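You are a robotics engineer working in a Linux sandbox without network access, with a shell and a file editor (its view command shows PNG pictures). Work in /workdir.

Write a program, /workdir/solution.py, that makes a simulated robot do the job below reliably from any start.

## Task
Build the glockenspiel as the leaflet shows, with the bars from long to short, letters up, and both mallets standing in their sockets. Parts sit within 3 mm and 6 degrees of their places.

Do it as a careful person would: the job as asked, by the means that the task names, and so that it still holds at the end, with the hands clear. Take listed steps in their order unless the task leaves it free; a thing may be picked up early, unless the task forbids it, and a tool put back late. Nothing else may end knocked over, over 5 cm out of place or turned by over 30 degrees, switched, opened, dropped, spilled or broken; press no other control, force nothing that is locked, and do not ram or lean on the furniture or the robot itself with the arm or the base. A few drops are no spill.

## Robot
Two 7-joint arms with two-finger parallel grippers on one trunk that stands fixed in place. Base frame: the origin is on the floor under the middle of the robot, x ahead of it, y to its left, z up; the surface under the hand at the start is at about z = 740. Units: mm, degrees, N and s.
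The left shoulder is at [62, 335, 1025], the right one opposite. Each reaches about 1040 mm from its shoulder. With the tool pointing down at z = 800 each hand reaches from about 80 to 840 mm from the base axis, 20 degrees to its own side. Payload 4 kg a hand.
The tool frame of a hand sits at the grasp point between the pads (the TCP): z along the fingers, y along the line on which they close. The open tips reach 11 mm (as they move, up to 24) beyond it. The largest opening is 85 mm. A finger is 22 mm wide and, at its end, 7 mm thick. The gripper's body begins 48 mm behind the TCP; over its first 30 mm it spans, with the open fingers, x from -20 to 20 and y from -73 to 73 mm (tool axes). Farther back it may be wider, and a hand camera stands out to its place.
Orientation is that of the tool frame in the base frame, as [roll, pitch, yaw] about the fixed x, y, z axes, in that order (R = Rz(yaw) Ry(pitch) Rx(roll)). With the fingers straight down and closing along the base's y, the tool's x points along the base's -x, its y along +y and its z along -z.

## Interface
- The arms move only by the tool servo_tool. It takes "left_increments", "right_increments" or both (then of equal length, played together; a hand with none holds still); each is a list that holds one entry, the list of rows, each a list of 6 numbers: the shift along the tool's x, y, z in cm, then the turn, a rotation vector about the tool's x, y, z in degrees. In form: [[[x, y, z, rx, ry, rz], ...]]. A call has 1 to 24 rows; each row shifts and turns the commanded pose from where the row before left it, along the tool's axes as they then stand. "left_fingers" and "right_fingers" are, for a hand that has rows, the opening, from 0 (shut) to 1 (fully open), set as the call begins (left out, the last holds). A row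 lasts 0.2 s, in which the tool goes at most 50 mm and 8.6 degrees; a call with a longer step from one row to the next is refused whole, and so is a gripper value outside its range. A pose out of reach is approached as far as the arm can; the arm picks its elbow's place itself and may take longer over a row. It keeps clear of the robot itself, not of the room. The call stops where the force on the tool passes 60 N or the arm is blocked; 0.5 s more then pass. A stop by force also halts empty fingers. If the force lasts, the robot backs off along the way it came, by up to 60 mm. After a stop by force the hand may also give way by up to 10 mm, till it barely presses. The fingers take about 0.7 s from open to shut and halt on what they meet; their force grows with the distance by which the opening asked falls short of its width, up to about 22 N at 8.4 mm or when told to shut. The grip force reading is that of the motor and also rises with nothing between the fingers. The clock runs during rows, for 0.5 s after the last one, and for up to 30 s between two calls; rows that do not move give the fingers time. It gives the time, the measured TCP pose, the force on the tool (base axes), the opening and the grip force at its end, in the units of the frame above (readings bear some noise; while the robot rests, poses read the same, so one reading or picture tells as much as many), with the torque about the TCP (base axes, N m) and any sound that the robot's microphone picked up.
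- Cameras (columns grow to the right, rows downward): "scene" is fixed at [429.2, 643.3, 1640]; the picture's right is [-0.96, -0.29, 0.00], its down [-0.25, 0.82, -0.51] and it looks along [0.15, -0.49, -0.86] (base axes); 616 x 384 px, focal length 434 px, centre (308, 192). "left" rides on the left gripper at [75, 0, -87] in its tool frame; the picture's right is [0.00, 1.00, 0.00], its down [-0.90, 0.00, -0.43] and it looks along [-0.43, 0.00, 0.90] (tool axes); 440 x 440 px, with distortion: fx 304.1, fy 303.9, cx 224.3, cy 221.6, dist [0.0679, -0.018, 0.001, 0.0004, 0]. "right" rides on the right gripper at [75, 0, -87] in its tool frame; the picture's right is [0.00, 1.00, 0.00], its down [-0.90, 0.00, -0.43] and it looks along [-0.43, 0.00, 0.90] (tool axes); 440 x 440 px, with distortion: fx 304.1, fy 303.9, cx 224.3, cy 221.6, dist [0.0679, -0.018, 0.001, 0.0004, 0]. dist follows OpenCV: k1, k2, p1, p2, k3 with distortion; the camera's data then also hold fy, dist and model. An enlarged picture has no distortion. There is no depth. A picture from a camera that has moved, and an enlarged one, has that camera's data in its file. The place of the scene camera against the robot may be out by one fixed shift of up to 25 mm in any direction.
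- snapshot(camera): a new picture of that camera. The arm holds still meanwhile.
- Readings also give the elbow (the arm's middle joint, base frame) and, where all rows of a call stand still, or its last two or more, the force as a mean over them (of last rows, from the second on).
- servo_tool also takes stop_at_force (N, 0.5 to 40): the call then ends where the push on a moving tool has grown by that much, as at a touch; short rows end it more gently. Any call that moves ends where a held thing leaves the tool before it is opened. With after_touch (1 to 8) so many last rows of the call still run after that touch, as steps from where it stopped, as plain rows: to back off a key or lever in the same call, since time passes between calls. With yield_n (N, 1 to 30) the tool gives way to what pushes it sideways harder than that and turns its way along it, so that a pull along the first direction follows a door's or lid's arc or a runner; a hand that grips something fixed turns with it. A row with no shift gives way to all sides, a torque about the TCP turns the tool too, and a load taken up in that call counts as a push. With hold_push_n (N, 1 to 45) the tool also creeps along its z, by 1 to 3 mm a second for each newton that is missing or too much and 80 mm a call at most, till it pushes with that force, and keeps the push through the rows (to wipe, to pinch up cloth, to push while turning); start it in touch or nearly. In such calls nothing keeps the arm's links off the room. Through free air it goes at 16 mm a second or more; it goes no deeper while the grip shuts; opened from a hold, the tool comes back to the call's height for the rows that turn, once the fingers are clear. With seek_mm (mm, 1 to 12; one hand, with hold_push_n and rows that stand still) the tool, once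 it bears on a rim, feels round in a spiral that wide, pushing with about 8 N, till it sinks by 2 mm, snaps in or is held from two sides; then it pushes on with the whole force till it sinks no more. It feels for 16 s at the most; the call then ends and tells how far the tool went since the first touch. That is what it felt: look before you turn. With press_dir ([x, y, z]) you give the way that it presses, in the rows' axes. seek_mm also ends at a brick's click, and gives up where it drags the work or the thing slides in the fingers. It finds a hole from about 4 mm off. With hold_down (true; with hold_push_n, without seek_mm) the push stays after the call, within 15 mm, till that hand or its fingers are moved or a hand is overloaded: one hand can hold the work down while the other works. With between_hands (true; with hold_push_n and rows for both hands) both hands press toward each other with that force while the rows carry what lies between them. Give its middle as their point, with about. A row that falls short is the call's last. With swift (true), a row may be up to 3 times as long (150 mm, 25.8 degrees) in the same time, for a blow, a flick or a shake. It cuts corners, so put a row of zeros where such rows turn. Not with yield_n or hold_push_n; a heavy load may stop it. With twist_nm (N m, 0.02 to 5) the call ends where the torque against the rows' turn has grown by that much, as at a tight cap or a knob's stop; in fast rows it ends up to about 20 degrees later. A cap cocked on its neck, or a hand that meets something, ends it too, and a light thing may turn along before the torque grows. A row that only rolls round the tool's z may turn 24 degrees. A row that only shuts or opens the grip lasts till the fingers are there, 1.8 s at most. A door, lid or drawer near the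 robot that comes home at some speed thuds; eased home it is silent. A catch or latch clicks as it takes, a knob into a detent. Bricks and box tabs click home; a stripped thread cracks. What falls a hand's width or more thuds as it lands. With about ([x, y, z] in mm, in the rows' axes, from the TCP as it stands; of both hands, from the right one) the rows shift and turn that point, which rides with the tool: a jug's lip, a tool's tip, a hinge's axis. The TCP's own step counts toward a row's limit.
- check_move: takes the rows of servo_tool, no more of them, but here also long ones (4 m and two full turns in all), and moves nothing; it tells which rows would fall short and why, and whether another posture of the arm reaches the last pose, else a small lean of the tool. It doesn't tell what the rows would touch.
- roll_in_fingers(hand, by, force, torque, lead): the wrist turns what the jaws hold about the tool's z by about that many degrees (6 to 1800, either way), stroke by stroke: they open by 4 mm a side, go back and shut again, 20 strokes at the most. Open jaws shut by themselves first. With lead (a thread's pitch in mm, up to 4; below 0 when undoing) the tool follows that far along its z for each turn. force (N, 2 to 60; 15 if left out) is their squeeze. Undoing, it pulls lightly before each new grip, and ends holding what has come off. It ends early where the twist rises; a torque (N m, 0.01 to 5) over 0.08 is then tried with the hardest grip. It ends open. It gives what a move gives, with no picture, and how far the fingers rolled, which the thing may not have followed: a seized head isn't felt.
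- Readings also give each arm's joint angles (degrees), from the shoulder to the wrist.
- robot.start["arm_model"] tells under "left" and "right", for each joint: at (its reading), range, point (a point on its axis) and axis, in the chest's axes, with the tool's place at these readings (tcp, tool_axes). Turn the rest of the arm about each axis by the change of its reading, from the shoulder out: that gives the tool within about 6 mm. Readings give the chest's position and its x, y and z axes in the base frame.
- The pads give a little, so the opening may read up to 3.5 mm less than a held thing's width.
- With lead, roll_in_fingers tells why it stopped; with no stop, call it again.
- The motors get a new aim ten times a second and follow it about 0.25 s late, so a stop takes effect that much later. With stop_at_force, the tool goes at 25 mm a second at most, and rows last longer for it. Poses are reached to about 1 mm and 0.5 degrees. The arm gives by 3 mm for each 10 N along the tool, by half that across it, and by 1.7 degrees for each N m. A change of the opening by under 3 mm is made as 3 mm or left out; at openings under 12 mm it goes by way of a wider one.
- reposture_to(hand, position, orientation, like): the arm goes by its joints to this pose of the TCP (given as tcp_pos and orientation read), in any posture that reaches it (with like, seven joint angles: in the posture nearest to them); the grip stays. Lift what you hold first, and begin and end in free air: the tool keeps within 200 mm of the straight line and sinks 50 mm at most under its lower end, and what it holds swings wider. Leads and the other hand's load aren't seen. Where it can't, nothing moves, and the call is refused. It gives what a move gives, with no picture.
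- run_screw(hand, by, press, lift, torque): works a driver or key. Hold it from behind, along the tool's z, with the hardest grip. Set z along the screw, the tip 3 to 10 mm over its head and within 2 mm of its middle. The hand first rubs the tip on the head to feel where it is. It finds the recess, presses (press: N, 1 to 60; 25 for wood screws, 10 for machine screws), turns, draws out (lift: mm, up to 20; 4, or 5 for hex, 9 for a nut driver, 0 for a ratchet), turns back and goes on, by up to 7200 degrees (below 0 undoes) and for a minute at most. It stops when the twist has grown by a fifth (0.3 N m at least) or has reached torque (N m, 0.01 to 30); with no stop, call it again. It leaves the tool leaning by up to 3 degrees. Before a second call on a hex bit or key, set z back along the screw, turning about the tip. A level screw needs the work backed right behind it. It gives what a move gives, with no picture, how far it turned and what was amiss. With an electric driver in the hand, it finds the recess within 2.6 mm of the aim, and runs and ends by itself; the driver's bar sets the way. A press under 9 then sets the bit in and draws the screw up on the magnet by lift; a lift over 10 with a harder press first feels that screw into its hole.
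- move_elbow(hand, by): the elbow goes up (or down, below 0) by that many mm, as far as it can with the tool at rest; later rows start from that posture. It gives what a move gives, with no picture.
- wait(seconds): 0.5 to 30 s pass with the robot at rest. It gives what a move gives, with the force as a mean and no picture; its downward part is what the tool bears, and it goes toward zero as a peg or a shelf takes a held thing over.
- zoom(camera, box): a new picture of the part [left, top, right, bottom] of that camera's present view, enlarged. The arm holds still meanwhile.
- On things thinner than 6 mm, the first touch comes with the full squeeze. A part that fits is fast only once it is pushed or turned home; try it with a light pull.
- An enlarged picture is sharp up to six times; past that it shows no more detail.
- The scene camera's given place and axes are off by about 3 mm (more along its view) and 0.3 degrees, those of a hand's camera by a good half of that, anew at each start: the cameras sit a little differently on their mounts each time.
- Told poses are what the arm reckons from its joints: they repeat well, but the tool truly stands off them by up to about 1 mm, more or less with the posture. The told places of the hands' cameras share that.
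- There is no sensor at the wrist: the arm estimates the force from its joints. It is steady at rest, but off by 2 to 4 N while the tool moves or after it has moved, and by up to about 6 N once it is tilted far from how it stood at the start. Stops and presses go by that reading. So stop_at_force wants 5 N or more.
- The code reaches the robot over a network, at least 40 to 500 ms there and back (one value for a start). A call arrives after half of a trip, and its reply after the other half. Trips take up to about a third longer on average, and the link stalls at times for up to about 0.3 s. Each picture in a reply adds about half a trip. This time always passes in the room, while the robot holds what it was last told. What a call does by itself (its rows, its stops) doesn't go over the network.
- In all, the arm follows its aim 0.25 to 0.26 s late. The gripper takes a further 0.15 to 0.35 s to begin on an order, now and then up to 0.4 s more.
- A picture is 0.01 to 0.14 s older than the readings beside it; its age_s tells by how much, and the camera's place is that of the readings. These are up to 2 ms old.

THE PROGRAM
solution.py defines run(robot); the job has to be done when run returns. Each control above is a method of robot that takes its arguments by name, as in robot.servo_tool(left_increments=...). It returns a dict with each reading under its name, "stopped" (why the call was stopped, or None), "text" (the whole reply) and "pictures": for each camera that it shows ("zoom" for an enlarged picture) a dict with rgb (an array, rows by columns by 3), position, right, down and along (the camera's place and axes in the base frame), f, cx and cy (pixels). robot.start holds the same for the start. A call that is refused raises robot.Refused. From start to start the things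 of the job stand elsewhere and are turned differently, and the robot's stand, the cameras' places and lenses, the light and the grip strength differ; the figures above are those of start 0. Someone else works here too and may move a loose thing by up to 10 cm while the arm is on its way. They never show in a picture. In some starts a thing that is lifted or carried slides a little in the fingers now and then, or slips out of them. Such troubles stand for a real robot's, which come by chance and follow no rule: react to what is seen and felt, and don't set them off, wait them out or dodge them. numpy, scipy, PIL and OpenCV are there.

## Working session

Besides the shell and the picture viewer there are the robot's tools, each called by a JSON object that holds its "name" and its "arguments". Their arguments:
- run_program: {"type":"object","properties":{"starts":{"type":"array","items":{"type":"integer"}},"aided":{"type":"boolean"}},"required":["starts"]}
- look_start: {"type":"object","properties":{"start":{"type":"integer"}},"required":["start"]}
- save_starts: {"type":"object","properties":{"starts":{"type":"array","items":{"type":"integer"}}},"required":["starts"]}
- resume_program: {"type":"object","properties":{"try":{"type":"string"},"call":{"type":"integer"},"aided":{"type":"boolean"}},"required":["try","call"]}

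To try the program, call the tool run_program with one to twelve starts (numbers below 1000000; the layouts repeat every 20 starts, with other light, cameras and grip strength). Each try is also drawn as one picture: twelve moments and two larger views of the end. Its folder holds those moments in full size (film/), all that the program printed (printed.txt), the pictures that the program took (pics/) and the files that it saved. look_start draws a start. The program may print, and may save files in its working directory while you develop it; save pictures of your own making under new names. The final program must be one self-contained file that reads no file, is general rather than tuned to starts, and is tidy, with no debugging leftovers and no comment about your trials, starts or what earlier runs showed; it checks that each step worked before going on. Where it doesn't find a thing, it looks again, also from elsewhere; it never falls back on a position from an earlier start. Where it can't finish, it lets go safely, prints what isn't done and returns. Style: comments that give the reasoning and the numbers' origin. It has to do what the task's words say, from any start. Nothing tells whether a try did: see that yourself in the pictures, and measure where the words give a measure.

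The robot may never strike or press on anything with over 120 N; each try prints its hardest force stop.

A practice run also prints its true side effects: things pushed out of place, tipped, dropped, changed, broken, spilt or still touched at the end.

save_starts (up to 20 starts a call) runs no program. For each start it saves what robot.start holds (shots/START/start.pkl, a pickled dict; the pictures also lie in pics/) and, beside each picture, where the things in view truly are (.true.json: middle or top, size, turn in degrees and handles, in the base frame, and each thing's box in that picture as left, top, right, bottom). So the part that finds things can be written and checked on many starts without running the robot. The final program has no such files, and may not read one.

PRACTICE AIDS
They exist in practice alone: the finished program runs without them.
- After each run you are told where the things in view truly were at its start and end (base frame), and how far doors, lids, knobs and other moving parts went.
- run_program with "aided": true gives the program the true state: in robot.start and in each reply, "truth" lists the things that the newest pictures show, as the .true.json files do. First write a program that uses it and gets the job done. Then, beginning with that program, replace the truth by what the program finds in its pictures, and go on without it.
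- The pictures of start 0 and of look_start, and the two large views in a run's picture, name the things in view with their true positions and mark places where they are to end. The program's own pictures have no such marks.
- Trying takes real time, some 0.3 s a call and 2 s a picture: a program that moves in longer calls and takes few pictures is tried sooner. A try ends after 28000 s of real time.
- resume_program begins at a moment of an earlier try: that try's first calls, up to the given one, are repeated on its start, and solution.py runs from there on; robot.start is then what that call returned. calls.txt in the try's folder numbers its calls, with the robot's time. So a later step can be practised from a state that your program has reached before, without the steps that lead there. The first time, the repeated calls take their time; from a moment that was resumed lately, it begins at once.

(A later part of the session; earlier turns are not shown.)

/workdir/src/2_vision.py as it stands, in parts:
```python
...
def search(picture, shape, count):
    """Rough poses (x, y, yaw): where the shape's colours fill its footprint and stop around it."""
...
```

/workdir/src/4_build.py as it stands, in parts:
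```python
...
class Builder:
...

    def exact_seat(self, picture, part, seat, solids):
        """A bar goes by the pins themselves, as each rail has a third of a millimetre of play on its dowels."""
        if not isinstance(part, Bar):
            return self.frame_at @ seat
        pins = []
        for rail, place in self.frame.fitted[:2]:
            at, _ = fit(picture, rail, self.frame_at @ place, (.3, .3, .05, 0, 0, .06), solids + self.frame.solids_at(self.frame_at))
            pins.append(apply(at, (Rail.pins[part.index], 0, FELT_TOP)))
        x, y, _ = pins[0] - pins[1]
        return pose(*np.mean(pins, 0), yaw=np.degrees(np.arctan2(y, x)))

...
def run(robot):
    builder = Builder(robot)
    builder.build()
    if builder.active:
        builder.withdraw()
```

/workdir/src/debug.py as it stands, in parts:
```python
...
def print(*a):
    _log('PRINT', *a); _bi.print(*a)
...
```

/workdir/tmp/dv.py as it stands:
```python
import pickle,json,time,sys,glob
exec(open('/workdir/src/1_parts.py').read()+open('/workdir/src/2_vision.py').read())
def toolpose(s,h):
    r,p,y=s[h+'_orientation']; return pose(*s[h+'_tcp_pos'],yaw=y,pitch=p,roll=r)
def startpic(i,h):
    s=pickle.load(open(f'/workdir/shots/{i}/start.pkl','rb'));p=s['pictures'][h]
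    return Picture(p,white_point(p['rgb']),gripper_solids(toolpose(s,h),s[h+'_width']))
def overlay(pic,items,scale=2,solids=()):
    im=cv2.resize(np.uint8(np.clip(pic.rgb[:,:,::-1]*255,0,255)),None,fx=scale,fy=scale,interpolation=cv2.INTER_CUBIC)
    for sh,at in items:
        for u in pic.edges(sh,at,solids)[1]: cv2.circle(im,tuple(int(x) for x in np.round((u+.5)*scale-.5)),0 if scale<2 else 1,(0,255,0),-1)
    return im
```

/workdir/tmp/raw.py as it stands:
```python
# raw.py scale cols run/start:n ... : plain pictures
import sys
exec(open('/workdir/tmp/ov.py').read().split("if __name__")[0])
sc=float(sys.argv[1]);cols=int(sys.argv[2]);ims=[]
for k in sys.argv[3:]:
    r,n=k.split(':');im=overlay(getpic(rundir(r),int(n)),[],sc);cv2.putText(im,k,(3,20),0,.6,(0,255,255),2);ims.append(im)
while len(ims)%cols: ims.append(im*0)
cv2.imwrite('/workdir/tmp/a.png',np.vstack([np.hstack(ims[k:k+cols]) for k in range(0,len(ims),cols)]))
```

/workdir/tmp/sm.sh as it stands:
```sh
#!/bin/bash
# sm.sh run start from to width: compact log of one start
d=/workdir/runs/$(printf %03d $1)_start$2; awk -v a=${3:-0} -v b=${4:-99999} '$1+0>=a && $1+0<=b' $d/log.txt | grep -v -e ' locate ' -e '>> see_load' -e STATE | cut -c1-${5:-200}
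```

View /workdir/tmp/a.png

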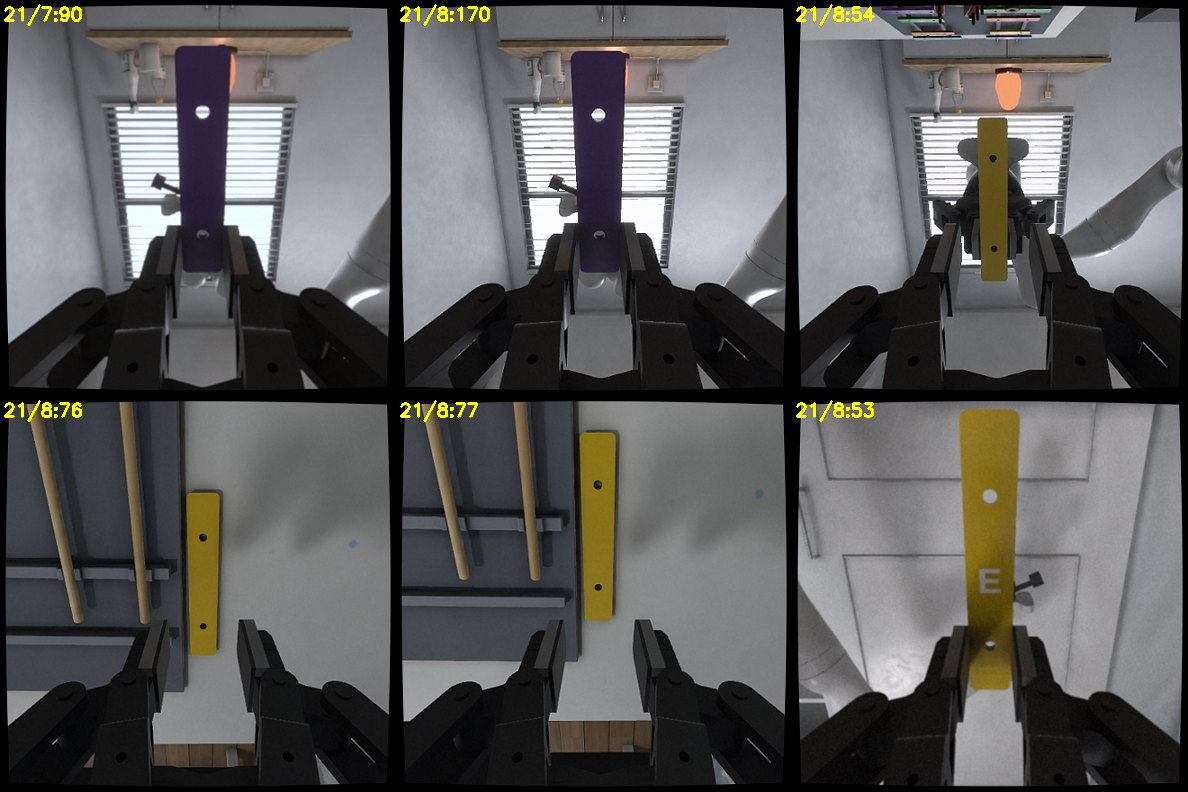

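```bash
cd /workdir && t=$(grep -m1 'put_on 80 mm' runs/021_start7/log.txt | awk '{print $1}'); tmp/sm.sh 21 7 $t 2100 175 | grep -E 'PRINT|put_on|inspect .*q=|held|see_frame|<< |shows_seated .*q=|see_foot|TRUTH|look' | sed 's/ moved.*//; s/  */ /g' | head -100
```

```text
 1654 look 177 left [552.6 -147.0 851.3|180.0 -0.4 53.7] 59.5
 1654 fit 177 see_frame frame q=0.86 [490.0 -64.4 739.0|0.0 0.0 -35.6]
 1654 fit 177 shows_seated 85 mm yellow bar q=0.89 [569.9 -121.1 784.3|-0.1 -0.3 53.5]
 1654 << shows_seated True
 1654 << seated True
 1654 << put_on True
 1654 >> put_on 80 mm green bar 
 1675 look 178 left [596.9 221.7 838.3|179.7 0.0 0.5] 33.5
 1675 fit 178 inspect 80 mm green bar q=1.00 [601.9 223.7 754.0|0.0 0.0 -1.0]
 1682 look 179 left [601.2 223.9 817.7|-179.9 0.2 -0.9] 20.0
 1682 held [1.5 -0.6 18.5|-180.0 -0.2 -0.1] mount [-0.04 -0.11 -4.68]
 1686 look 180 left [568.9 -160.4 840.0|172.8 -0.3 54.0] 20.0
 1686 held [1.8 -0.3 19.0|-180.0 0.0 -0.1] mount [-0.04 0.52 -4.68]
 1686 fit 180 see_frame frame q=0.88 [490.3 -65.0 739.0|0.0 0.0 -35.7]
 1692 look 181 left [587.1 -136.7 814.8|173.0 0.1 53.9] 20.0
 1692 held [1.7 0.1 18.8|-180.0 0.4 -0.2] mount [-0.04 0.52 -4.68]
 1694 << thread False
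 1694 << insert False
 1696 look 182 left [569.8 -160.2 838.4|172.9 0.3 54.1] 20.0
 1696 held [1.7 -0.1 18.2|-180.0 0.1 -0.2] mount [-0.04 0.52 -4.68]
 1696 fit 182 see_frame frame q=0.86 [490.2 -64.8 739.4|0.0 0.0 -35.7]
 1707 look 183 left [586.6 -136.4 814.5|172.9 0.2 54.1] 20.0
 1707 held [1.7 0.0 18.7|-180.0 0.3 -0.2] mount [-0.04 0.52 -4.68]
 1708 << thread False
 1709 << insert False
 1711 look 184 left [570.6 -159.6 839.4|172.9 0.3 54.1] 20.0
 1711 held [1.7 -0.1 18.8|180.0 0.1 -0.2] mount [-0.04 0.52 -4.68]
 1711 fit 184 see_frame frame q=0.89 [490.3 -65.0 739.3|0.0 0.0 -35.7]
 1723 look 185 left [586.7 -136.4 815.4|172.9 0.2 54.0] 20.0
 1723 held [2.0 -0.1 18.4|180.0 0.4 -0.2] mount [-0.04 0.52 -4.68]
 1724 << thread False
 1725 << insert False
 1727 look 186 left [570.3 -160.2 839.3|173.1 0.2 54.0] 20.0
 1727 held [2.0 -0.0 18.6|180.0 0.2 -0.3] mount [-0.04 0.52 -4.68]
 1727 fit 186 see_frame frame q=0.86 [490.5 -64.8 739.3|0.0 0.0 -35.6]
 1738 look 187 left [586.7 -136.2 815.0|173.1 0.2 54.0] 20.0
 1738 held [1.9 0.2 18.8|180.0 0.5 -0.2] mount [-0.04 0.52 -4.68]
 1738 << thread False
 1739 << insert False
 1739 PRINT the 80 mm green bar does not go on
 1749 << lay_down True
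 1752 look 188 left [489.6 -64.5 1045.5|180.0 0.1 0.1] 85.3
 1756 look 189 left [596.2 221.9 1045.5|179.9 0.1 0.1] 85.3
 1758 look 190 left [596.0 120.4 1045.5|179.9 0.1 0.1] 85.3
 1758 TRUTH short green chime bar [596.0, 222.0, 756.0] [20.0, 80.0, 4.0] {'yaw': -90.0, 'tilt': 0, 'foot_top_z': [754.0, 758.0]}
 1764 look 191 left [596.6 223.2 838.1|179.9 -0.2 -0.6] 34.3
 1764 fit 191 inspect 80 mm green bar q=1.00 [595.9 221.5 753.8|0.0 -0.0 0.2]
 1771 look 192 left [596.2 221.9 818.7|180.0 -0.2 0.3] 20.0
 1771 held [-0.4 0.1 19.4|-180.0 -0.6 -0.1] mount [-0.04 0.52 -4.92]
 1776 look 193 left [571.0 -157.5 840.7|172.9 -0.5 54.0] 20.0
 1776 held [0.0 0.1 19.7|-180.0 -0.4 -0.2] mount [-0.04 0.40 -4.92]
 1776 fit 193 see_frame frame q=0.87 [490.2 -64.9 739.7|0.0 0.0 -35.6]
 1783 look 194 left [587.4 -135.3 814.8|173.0 -0.6 54.5] 20.0
 1783 held [0.3 0.0 19.1|-180.0 0.0 -0.2] mount [-0.04 0.40 -4.92]
 1783 << thread True
 1783 << insert True
 1786 look 195 left [569.7 -159.6 853.1|172.9 -0.5 54.2] 60.1
 1786 fit 195 see_frame frame q=0.82 [490.1 -64.7 739.7|0.0 0.0 -35.6]
 1786 fit 195 shows_seated 80 mm green bar q=0.93 [589.7 -136.5 784.6|0.2 -0.7 54.7]
 1786 << shows_seated True
 1786 << seated True
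 1786 << put_on True
 1786 >> put_on mallet 
 1822 look 196 right [503.4 -469.2 874.5|179.7 -0.1 -7.4] 20.0
 1822 fit 196 inspect mallet q=0.94 [497.9 -476.0 755.7|-0.0 -0.0 -6.6]
 1822 fit 196 inspect mallet q=0.94 [498.0 -476.0 757.0|-0.0 -0.0 -6.7]
 1830 look 197 right [503.4 -476.5 819.6|179.7 25.0 -6.9] 6.0
 1830 held [0.9 0.5 17.4|180.0 25.0 -0.1] mount [0.01 0.79 0.21]
 1837 look 198 right [650.2 -151.6 923.3|179.9 -44.9 99.5] 6.0
 1837 held [3.4 0.6 18.4|179.9 25.0 -0.2] mount [0.01 0.79 0.21]
 1837 fit 198 see_frame frame q=0.66 [491.4 -63.8 739.4|0.0 0.0 -35.6]
 1850 << thread True
 1850 look 199 right [608.5 -68.4 851.0|179.9 -65.6 99.3] 6.0
 1850 look 200 right [608.5 -68.4 851.0|179.9 -65.6 99.3] 6.0
 1850 fit 200 see_foot mallet's foot q=0.93 [605.6 -50.4 777.4|0.0 -0.0 99.2]
 1850 << insert True
 1856 look 201 right [652.4 -151.6 915.2|-179.7 -45.2 99.4] 60.3
 1856 fit 201 see_frame frame q=0.65 [490.9 -63.6 739.4|0.0 0.0 -35.6]
 1856 fit 201 shows_seated mallet q=0.94 [606.9 -49.8 844.9|1.0 -87.8 -36.6]
 1856 << shows_seated True
 1856 << seated True
 1856 << put_on True
 1856 >> put_on mallet 
 1892 look 202 right [510.5 -426.3 874.6|-179.9 0.3 -7.5] 20.3
 1892 fit 202 inspect mallet q=0.98 [503.3 -431.4 755.3|-0.0 0.0 -6.6]
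 1892 fit 202 inspect mallet q=0.98 [503.5 -431.4 757.0|-0.0 0.0 -6.7]
 1899 look 203 right [509.6 -432.5 820.2|179.9 25.0 -6.5] 6.0
 1899 held [0.9 0.2 18.4|-180.0 25.0 0.1] mount [0.01 0.79 0.21]
 1906 look 204 right [688.0 -176.9 924.1|180.0 -45.2 99.4] 6.0
 1906 held [3.0 -0.1 20.2|-180.0 25.0 0.1] mount [0.01 0.79 0.21]
 1906 fit 204 see_frame frame q=0.55 [491.1 -63.9 739.0|0.0 0.0 -35.6]
 1912 look 205 right [490.0 -63.7 1046.1|180.0 0.0 0.2] 6.0
 1912 << insert False
 1918 look 206 right [687.4 -180.3 922.3|179.9 -45.0 99.5] 6.0
 1918 held [3.5 -0.4 20.2|-179.9 25.0 0.2] mount [0.01 0.79 0.21]
 1918 fit 206 see_frame frame q=0.56 [490.9 -63.7 738.9|0.0 -0.0 -35.7]
 1923 look 207 right [487.8 -64.3 1046.5|179.9 0.0 0.0] 6.0
 1923 << insert False
 1930 look 208 right [687.4 -180.6 921.7|179.9 -45.0 99.4] 6.0
 1930 held [3.4 0.1 20.3|-179.9 25.0 0.2] mount [0.01 0.79 0.21]
```

```bash
cd /workdir && for d in runs/019_start* runs/020_start18 runs/021_start[78]; do echo $d $(awk '/put_on mallet/{f=1} f && /see_frame frame/{match($0,/q=[0-9.]+/); q=substr($0,RSTART+2,4); if (q>b[$3]) b[$3]=q; if(!($3 in o)){o[$3]=++n; k[n]=$3}} END{for(i=1;i<=n&&i<14;i++) printf "%s ", b[k[i]]}' $d/log.txt); done; cat tmp/gb.py | head -30; python3 tmp/gb.py 21/7 1.5 2 204:see_frame 198:see_frame
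```

```text
runs/019_start10 0.72 0.75 0.87 0.81
runs/019_start11 0.71 0.79 0.84 0.81
runs/019_start13 0.72 0.73
runs/019_start15 0.82 0.79 0.60 0.93 0.85 0.67 0.58 0.93
runs/019_start16 0.79 0.67 0.70 0.63
runs/019_start17 0.78 0.78 0.77 0.76 0.88 0.90
runs/019_start7
runs/019_start9
runs/020_start18 0.68 0.61 0.59 0.57 0.65 0.63 0.81 0.79 0.81
runs/021_start7 0.66 0.65 0.55 0.56 0.56 0.56 0.56 0.61 0.59 0.54 0.87
runs/021_start8 0.83 0.80 0.92 0.89 0.63 0.06 0.51 0.37 0.43 0.44 0.40 0.40 0.28
# gb.py run scale cols n.. : refit with current code, colour good/bad points
import sys
exec(open('/workdir/tmp/ov.py').read().split("if __name__")[0])
def goodbad(p,shape,at,solids):
    pts,uv,normal,mix=p.edges(shape,at,solids)
    ticks=np.arange(-3,3.01,.25)
    prof=cv2.remap(cv2.GaussianBlur(p.rgb,(0,0),.6),np.float32(uv[:,None]+normal[:,None]*ticks[:,None]),None,cv2.INTER_CUBIC)
    st,ticks=contrast(prof[:,:-8]-prof[:,8:],mix[:,None]),ticks[4:-4]
    return uv,st.max(1)>.025,np.abs(ticks[st.argmax(1)])<.9
d=rundir(sys.argv[1]);sc=float(sys.argv[2]);cols=int(sys.argv[3]);F=pickle.load(open(d+'/fits.pkl','rb'));ims=[]
for arg in sys.argv[4:]:
    n,who=(arg.split(':')+['see_frame'])[:2];n=int(n)
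    p=getpic(d,n);im=overlay(p,[],sc)
    fs=[f for f in F if f[0]==n and f[1]==who]
    if fs:
        f=max(fs,key=lambda f:f[5]);sh=mk(f[2]);at,q=_fit0([p],sh,f[3],f[7],f[6]) if '_fit0' in globals() else fit(p,sh,f[3],f[7],f[6])
        print(n,who,'old %.2f new %.2f'%(f[5],q),np.round(offset(f[4],at),2))
        for u,a,b in zip(*goodbad(p,sh,at,f[6])): cv2.circle(im,tuple(int(x) for x in np.round((u+.5)*sc-.5)),1,(0,255,0) if a and b else (255,128,0) if a else (255,0,255),-1)
    cv2.putText(im,str(n),(3,20),0,.7,(0,255,255),2);ims.append(im)
while len(ims)%cols: ims.append(im*0)
cv2.imwrite('/workdir/tmp/a.png',np.vstack([np.hstack(ims[k:k+cols]) for k in range(0,len(ims),cols)]))
204 see_frame old 0.55 new 0.55 [ 0. -0.  0. -0. -0.  0.]
198 see_frame old 0.66 new 0.68 [-0.03 -0.   -0.08  0.   -0.   -0.  ]
```

View /workdir/tmp/a.png

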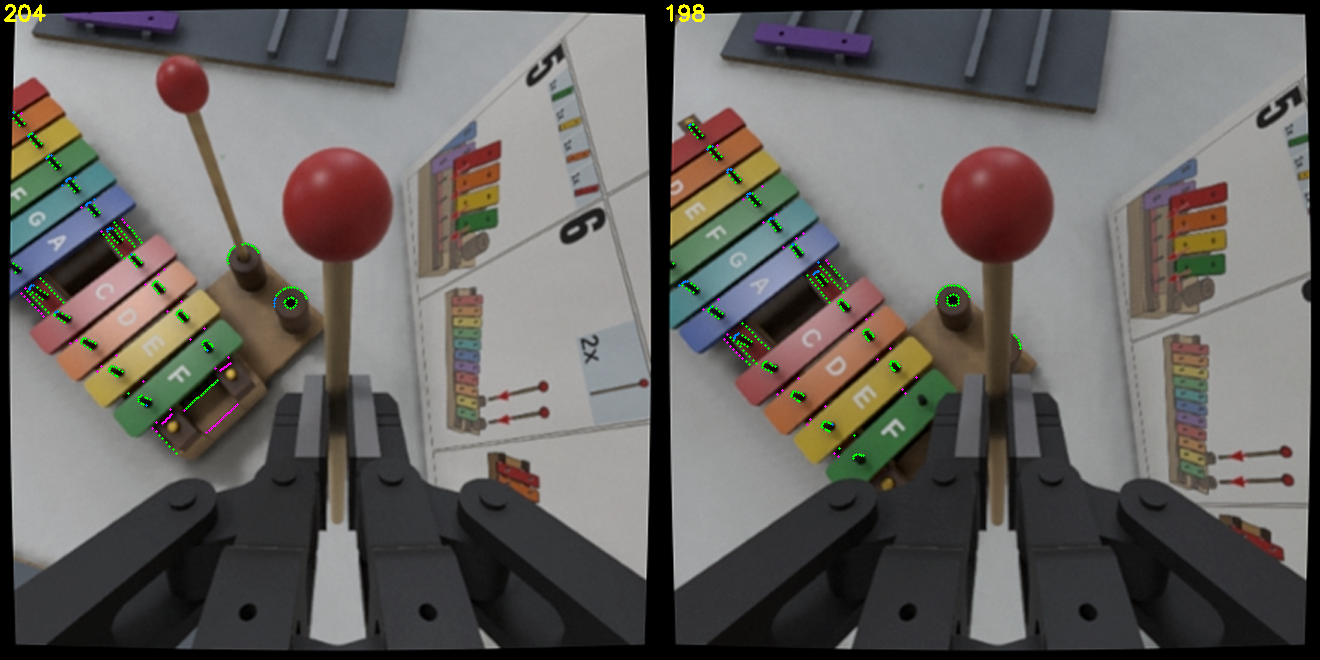

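```bash
cd /workdir && grep -E 'see_frame frame|PRINT|put_on ' runs/021_start8/log.txt | awk '/see_frame/{match($0,/q=[0-9.]+/); q=substr($0,RSTART+2,4); if(q>0.6){k=int($7*0+substr($7,2))/1; key=int(substr($7,2)/3)" "int($8/3); if(key!=p){print $1,$3,$6,$7,$8,$9,$11; p=key}}; next} {print}' | cut -c1-110 | awk '$1>1300' | uniq -f1 | head -50
```

```text
 1302 PRINT the 100 mm purple bar is not to be made out in the fingers
 1359 PRINT the 100 mm purple bar slipped out of the fingers
 1401 PRINT the 100 mm purple bar is not to be made out in the fingers
 1440 PRINT the right arm fell short of a pose: stopped in row 1 (right hand): the held thing left the tool; t
 1443 PRINT the 100 mm purple bar slipped out of the fingers
 1489 PRINT the 100 mm purple bar is not to be made out in the fingers
 1688 << put_on True
 1688 >> put_on 95 mm red bar 
1713 233 q=0.87 [481.7 99.5 738.8|-0.0 77.4]
 1723 << put_on True
 1723 >> put_on 90 mm orange bar 
1779 238 q=0.73 [478.5 100.2 739.2|-0.0 77.4]
 1790 << put_on True
 1790 >> put_on 85 mm yellow bar 
 1851 << put_on True
 1851 >> put_on 80 mm green bar 
 1895 PRINT the 80 mm green bar slipped out of the fingers
 1942 << put_on True
 1942 >> put_on mallet 
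1992 257 q=0.83 [479.3 98.5 740.4|0.0 77.5]
2011 261 q=0.92 [478.9 99.2 740.4|0.0 77.1]
 2017 PRINT the mallet does not sit right
2157 285 q=0.63 [479.2 98.8 740.2|0.0 77.4]
 2263 PRINT the mallet does not go on
2506 346 q=0.67 [441.5 153.8 748.8|-0.0 93.2]
 2564 PRINT the mallet does not go on
 2903 PRINT the mallet slipped out of the fingers
 2930 PRINT something is in the way of the fingers at the mallet
 3080 PRINT the mallet no longer lies where it was seen
 3124 << put_on False
 3124 PRINT FAILED mallet
 3124 >> put_on mallet 
 3205 PRINT the mallet no longer lies where it was seen
3353 480 q=0.62 [422.3 158.5 743.6|0.0 97.5]
3371 483 q=0.66 [422.5 159.0 743.6|0.0 97.6]
 3371 << put_on True
 3371 PRINT Not put on: mallet, mallet
```

```bash
cd /workdir && tmp/sm.sh 21 8 1992 2270 175 | grep -E 'PRINT|put_on|inspect .*q=|<< |shows_seated .*q=|see_foot|TRUTH|hunt|>> (shift|lay)|grip' | sed 's/ moved.*//; s/ lag.*w / w /; s/ q \[.*//; s/  */ /g' | head -60; python3 tmp/ov.py 21/8 1.0 3 260 261 262
```

```text
 2005 << thread True
 2005 fit 259 see_foot mallet's foot q=0.70 [432.6 241.7 778.4|-0.0 0.0 122.6]
 2005 << insert True
 2007 servo 973 grip r 1 [442.6 227.8 851.8|179.8 -65.6 122.8] w 16.0 F [-1.1, -2.0, -1.9]
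 2010 fit 260 shows_seated mallet q=0.77 [428.7 244.8 846.3|124.4 -87.9 -47.1]
 2010 << shows_seated False
 2011 fit 261 shows_seated mallet q=0.81 [428.2 245.0 846.4|114.4 -87.7 -37.3]
 2011 << shows_seated False
 2017 fit 262 shows_seated mallet q=0.85 [427.5 246.8 846.2|126.3 -87.3 -48.8]
 2017 << shows_seated False
 2017 << seated False
 2017 PRINT the mallet does not sit right
 2026 hunt [264, 265] mallet
 2036 hunt [266, 267] mallet
 2050 hunt [268, 269] mallet
 2062 hunt [270, 271] mallet
 2073 hunt [272, 273] mallet
 2082 hunt [274, 275] mallet
 2091 hunt [276, 277] mallet
 2100 hunt [278, 279] mallet 0.78 [541.7 -268.5 751.2|0.0 0.0 -2.1]
 2100 TRUTH wooden mallet [531.0, -266.0, 757.0] [19.0, 19.0, 175.0] {'yaw': -91.0, 'tilt': 90, 'foot_top_z': [746.0, 768.0]}
 2100 TRUTH wooden mallet [531.0, -311.0, 757.0] [19.0, 19.0, 175.0] {'yaw': -91.0, 'tilt': 90, 'foot_top_z': [746.0, 768.0]}
 2100 >> shift mallet 
 2112 fit 280 inspect mallet q=0.97 [541.6 -266.8 751.5|-0.0 -2.2 -0.4]
 2119 servo 1024 grip r 1 [540.0 -266.9 771.7|179.9 -2.1 -0.4] w 5.6 F [-1.7, -0.9, -1.6]
 2120 >> lay_down right 
 2128 servo 1029 grip r 1 [540.1 -311.3 775.6|180.0 -0.1 -0.4] w 16.0 F [-2.0, -1.2, 0.2]
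 2129 << lay_down True
 2129 << shift True
 2133 hunt [281, 282] mallet 0.88 [540.4 -311.1 756.3|0.0 0.0 -0.2]
 2133 TRUTH wooden mallet [531.0, -266.0, 757.0] [19.0, 19.0, 175.0] {'yaw': -91.0, 'tilt': 90, 'foot_top_z': [746.0, 768.0]}
 2133 TRUTH wooden mallet [531.0, -311.0, 757.0] [19.0, 19.0, 175.0] {'yaw': -91.0, 'tilt': 90, 'foot_top_z': [746.0, 768.0]}
 2142 fit 283 inspect mallet q=0.98 [540.5 -311.5 753.4|-0.0 -0.0 -0.2]
 2142 fit 283 inspect mallet q=0.99 [540.8 -311.5 757.0|0.0 -0.0 -0.2]
 2149 servo 1040 grip r 1 [546.9 -311.4 774.8|-179.9 25.0 -0.2] w 6.0 F [-0.4, -1.9, -0.7]
 2166 << thread False
 2166 fit 287 see_foot mallet's foot q=1.00 [433.4 239.8 778.2|0.0 0.0 122.3]
 2176 << thread False
 2176 fit 289 see_foot mallet's foot q=1.00 [432.4 242.4 778.2|0.0 0.0 122.4]
 2184 << thread False
 2184 fit 291 see_foot mallet's foot q=1.00 [432.0 243.5 778.2|-0.0 -0.0 122.3]
 2194 << thread False
 2195 << insert False
 2227 << insert False
 2252 << insert False
 2263 << insert False
 2263 PRINT the mallet does not go on
 2263 >> lay_down right 
```

View /workdir/tmp/a.png

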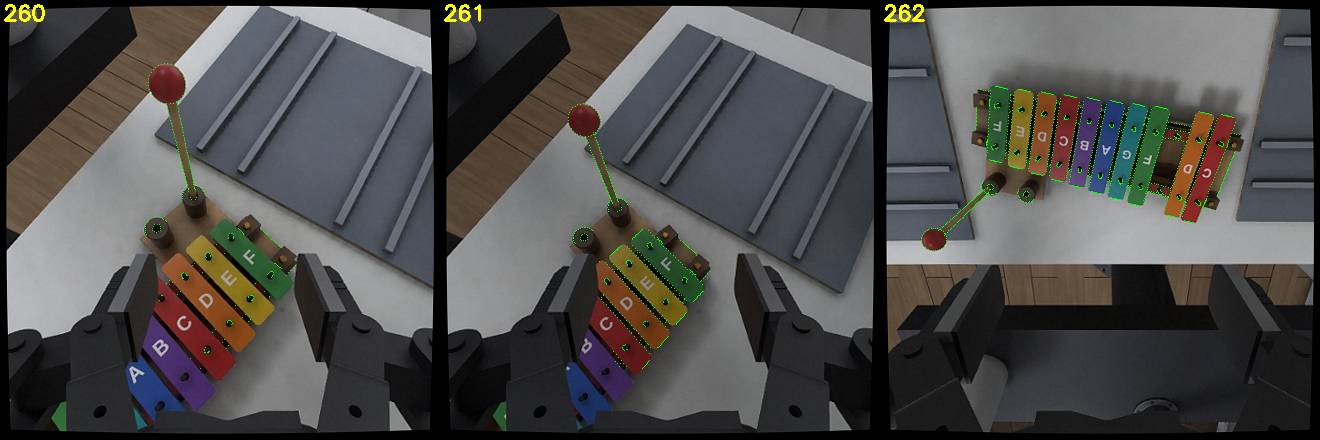

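```bash
cd /workdir && cat > tmp/qs.py <<'EOF'
# qs.py run... : lowest best-qualities per kind of measurement
import sys,re,glob,collections,numpy as np
K=collections.defaultdict(list)
for r in sys.argv[1:]:
  for f in sorted(glob.glob('/workdir/runs/%03d_start*/log.txt'%int(r))):
    best={};part=''
    for l in open(f):
        m=re.search(r'>> put_on (.*)',l)
        if m: part=m[1].split()[-1]
        m=re.search(r'fit (\d+) (\w+) (.*?) q=([\d.]+)',l)
        if m and m[2]!='exact_seat':
            k=(m[2],part,m[1]);best[k]=max(best.get(k,0),float(m[4]))
    for (w,p,n),q in best.items(): K[w,p].append((q,f.split('/')[3].replace('_start','/').lstrip('0')+':'+n))
for k,v in sorted(K.items()):
    v.sort();q=np.array([x[0] for x in v]);print(*k,'n=%d'%len(v),'p10 %.2f p50 %.2f'%tuple(np.percentile(q,[10,50])),' '.join('%.2f(%s)'%x for x in v[:6]))
EOF
python3 tmp/qs.py 19 21
```

```text
inspect bar n=192 p10 0.93 p50 1.00 0.27(21/8:56) 0.82(19/15:65) 0.86(19/16:56) 0.86(19/7:109) 0.86(19/7:141) 0.89(19/15:60)
inspect mallet n=39 p10 0.68 p50 0.97 0.50(21/8:467) 0.64(21/8:442) 0.64(21/8:462) 0.68(21/8:448) 0.68(21/8:456) 0.68(21/8:473)
inspect rail n=42 p10 0.76 p50 0.89 0.60(21/9:14) 0.64(21/8:11) 0.67(21/13:20) 0.69(21/7:16) 0.76(19/11:7) 0.78(21/9:9)
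see_foot mallet n=21 p10 0.70 p50 0.93 0.60(19/11:85) 0.70(19/17:96) 0.70(21/8:259) 0.80(21/8:482) 0.89(19/10:70) 0.89(19/13:90)
see_frame  n=8 p10 0.90 p50 0.94 0.88(21/8:1) 0.91(21/13:2) 0.92(21/9:2) 0.93(21/8:2) 0.94(21/13:1) 0.94(21/9:1)
see_frame bar n=204 p10 0.81 p50 0.87 0.19(19/7:81) 0.24(19/7:80) 0.68(21/8:252) 0.73(21/8:238) 0.73(21/8:243) 0.74(21/8:245)
see_frame mallet n=65 p10 0.37 p50 0.66 0.06(21/8:292) 0.11(21/8:353) 0.28(21/8:336) 0.35(21/8:370) 0.36(21/8:385) 0.37(21/8:304)
see_frame rail n=55 p10 0.42 p50 0.78 0.00(19/9:37) 0.03(19/9:9) 0.04(21/9:23) 0.04(21/9:49) 0.38(21/13:72) 0.42(19/17:5)
see_load bar n=337 p10 0.77 p50 0.90 0.18(21/7:119) 0.18(21/7:149) 0.20(21/7:108) 0.20(21/7:125) 0.20(21/7:131) 0.21(21/7:102)
see_load mallet n=63 p10 0.65 p50 0.83 0.62(21/7:208) 0.63(21/7:204) 0.63(21/7:210) 0.63(21/7:226) 0.64(21/7:224) 0.65(21/7:206)
see_load rail n=96 p10 0.92 p50 0.95 0.67(19/11:9) 0.87(19/16:7) 0.87(19/17:2) 0.87(19/9:37) 0.87(21/9:48) 0.89(21/9:4)
shows_seated bar n=96 p10 0.89 p50 0.93 0.80(19/10:15) 0.86(21/7:172) 0.89(19/10:30) 0.89(19/10:65) 0.89(19/13:65) 0.89(19/13:80)
shows_seated mallet n=21 p10 0.12 p50 0.87 0.00(21/7:231) 0.08(19/17:98) 0.12(19/17:99) 0.62(19/15:82) 0.76(21/8:483) 0.77(21/8:260)
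shows_seated rail n=20 p10 0.82 p50 0.90 0.80(19/17:7) 0.81(19/17:13) 0.82(19/11:6) 0.85(19/13:18) 0.86(19/10:10) 0.87(21/13:8)
turn_over bar n=8 p10 0.96 p50 1.00 0.91(21/7:80) 0.98(21/7:59) 0.98(21/8:54) 1.00(21/7:37) 1.00(21/7:48) 1.00(21/8:162)
turn_over rail n=2 p10 0.95 p50 0.97 0.95(21/7:28) 1.00(21/8:34)
```

```bash
cd /workdir && grep -E 'fit (5|9) see_frame' runs/019_start17/log.txt runs/019_start9/log.txt | cut -c1-150; grep -E 'fit (98|99) ' runs/019_start17/log.txt | cut -c1-150;  grep -E 'fit (231) ' runs/021_start7/log.txt | cut -c1-150; python3 tmp/qs.py 17 18 20 | grep -E 'see_frame rail|see_frame mallet|shows_seated mallet'; python3 tmp/raw.py 0.9 3 19/17:5 19/9:9 21/7:231
```

```text
runs/019_start17/log.txt:   71   fit 5 see_frame frame q=0.42 [484.3 82.3 740.0|-0.0 -0.0 0.8] moved [-0.68 -0.25 -0.00 -0.00 -0.00 -0.04]
runs/019_start9/log.txt:   68   fit 5 see_frame frame q=0.93 [395.3 -81.2 736.9|0.0 0.0 178.4] moved [-0.08 0.06 -3.05 0.00 0.00 -0.10]
runs/019_start9/log.txt:  107   fit 9 see_frame frame q=0.03 [404.6 -77.0 739.8|0.0 -0.0 178.6] moved [-1.36 1.70 -0.21 -0.00 -0.00 0.24]
  585   fit 98 see_frame frame q=0.88 [487.5 81.9 740.6|0.0 -0.0 1.1] moved [-0.41 -0.44 0.00 0.00 -0.00 -0.05]
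  585   fit 98 shows_seated mallet q=0.08 [571.3 160.9 847.9|64.7 -87.9 -63.6] moved [0.28 -0.26 -0.23 0.00 0.91 -1.93]
  588   fit 99 see_frame frame q=0.90 [486.3 81.9 739.9|0.0 -0.0 1.0] moved [-0.00 -0.00 -0.10 0.00 -0.00 0.00]
  588   fit 99 shows_seated mallet q=0.12 [567.7 164.9 846.4|-146.4 -88.5 147.4] moved [-0.46 3.97 2.27 0.01 -1.22 0.81]
 2086   fit 231 see_frame frame q=0.87 [489.4 -64.3 739.2|0.0 -0.0 -35.7] moved [0.00 0.00 -0.75 0.00 -0.00 0.00]
 2086   fit 231 shows_seated mallet q=0.00 [640.1 -77.0 846.2|134.0 -90.0 -169.6] moved [0.00 0.00 0.00 0.00 0.00 0.00]
see_frame mallet n=9 p10 0.59 p50 0.65 0.57(20/18:398) 0.59(20/18:395) 0.61(20/18:392) 0.63(20/18:409) 0.65(20/18:406) 0.68(20/18:389)
see_frame rail n=21 p10 0.47 p50 0.79 0.11(20/9:12) 0.39(18/1:275) 0.47(18/1:11) 0.60(18/1:10) 0.67(20/13:25) 0.69(20/18:15)
shows_seated mallet n=3 p10 0.87 p50 0.89 0.87(20/18:423) 0.89(20/18:409) 0.91(20/18:424)
```

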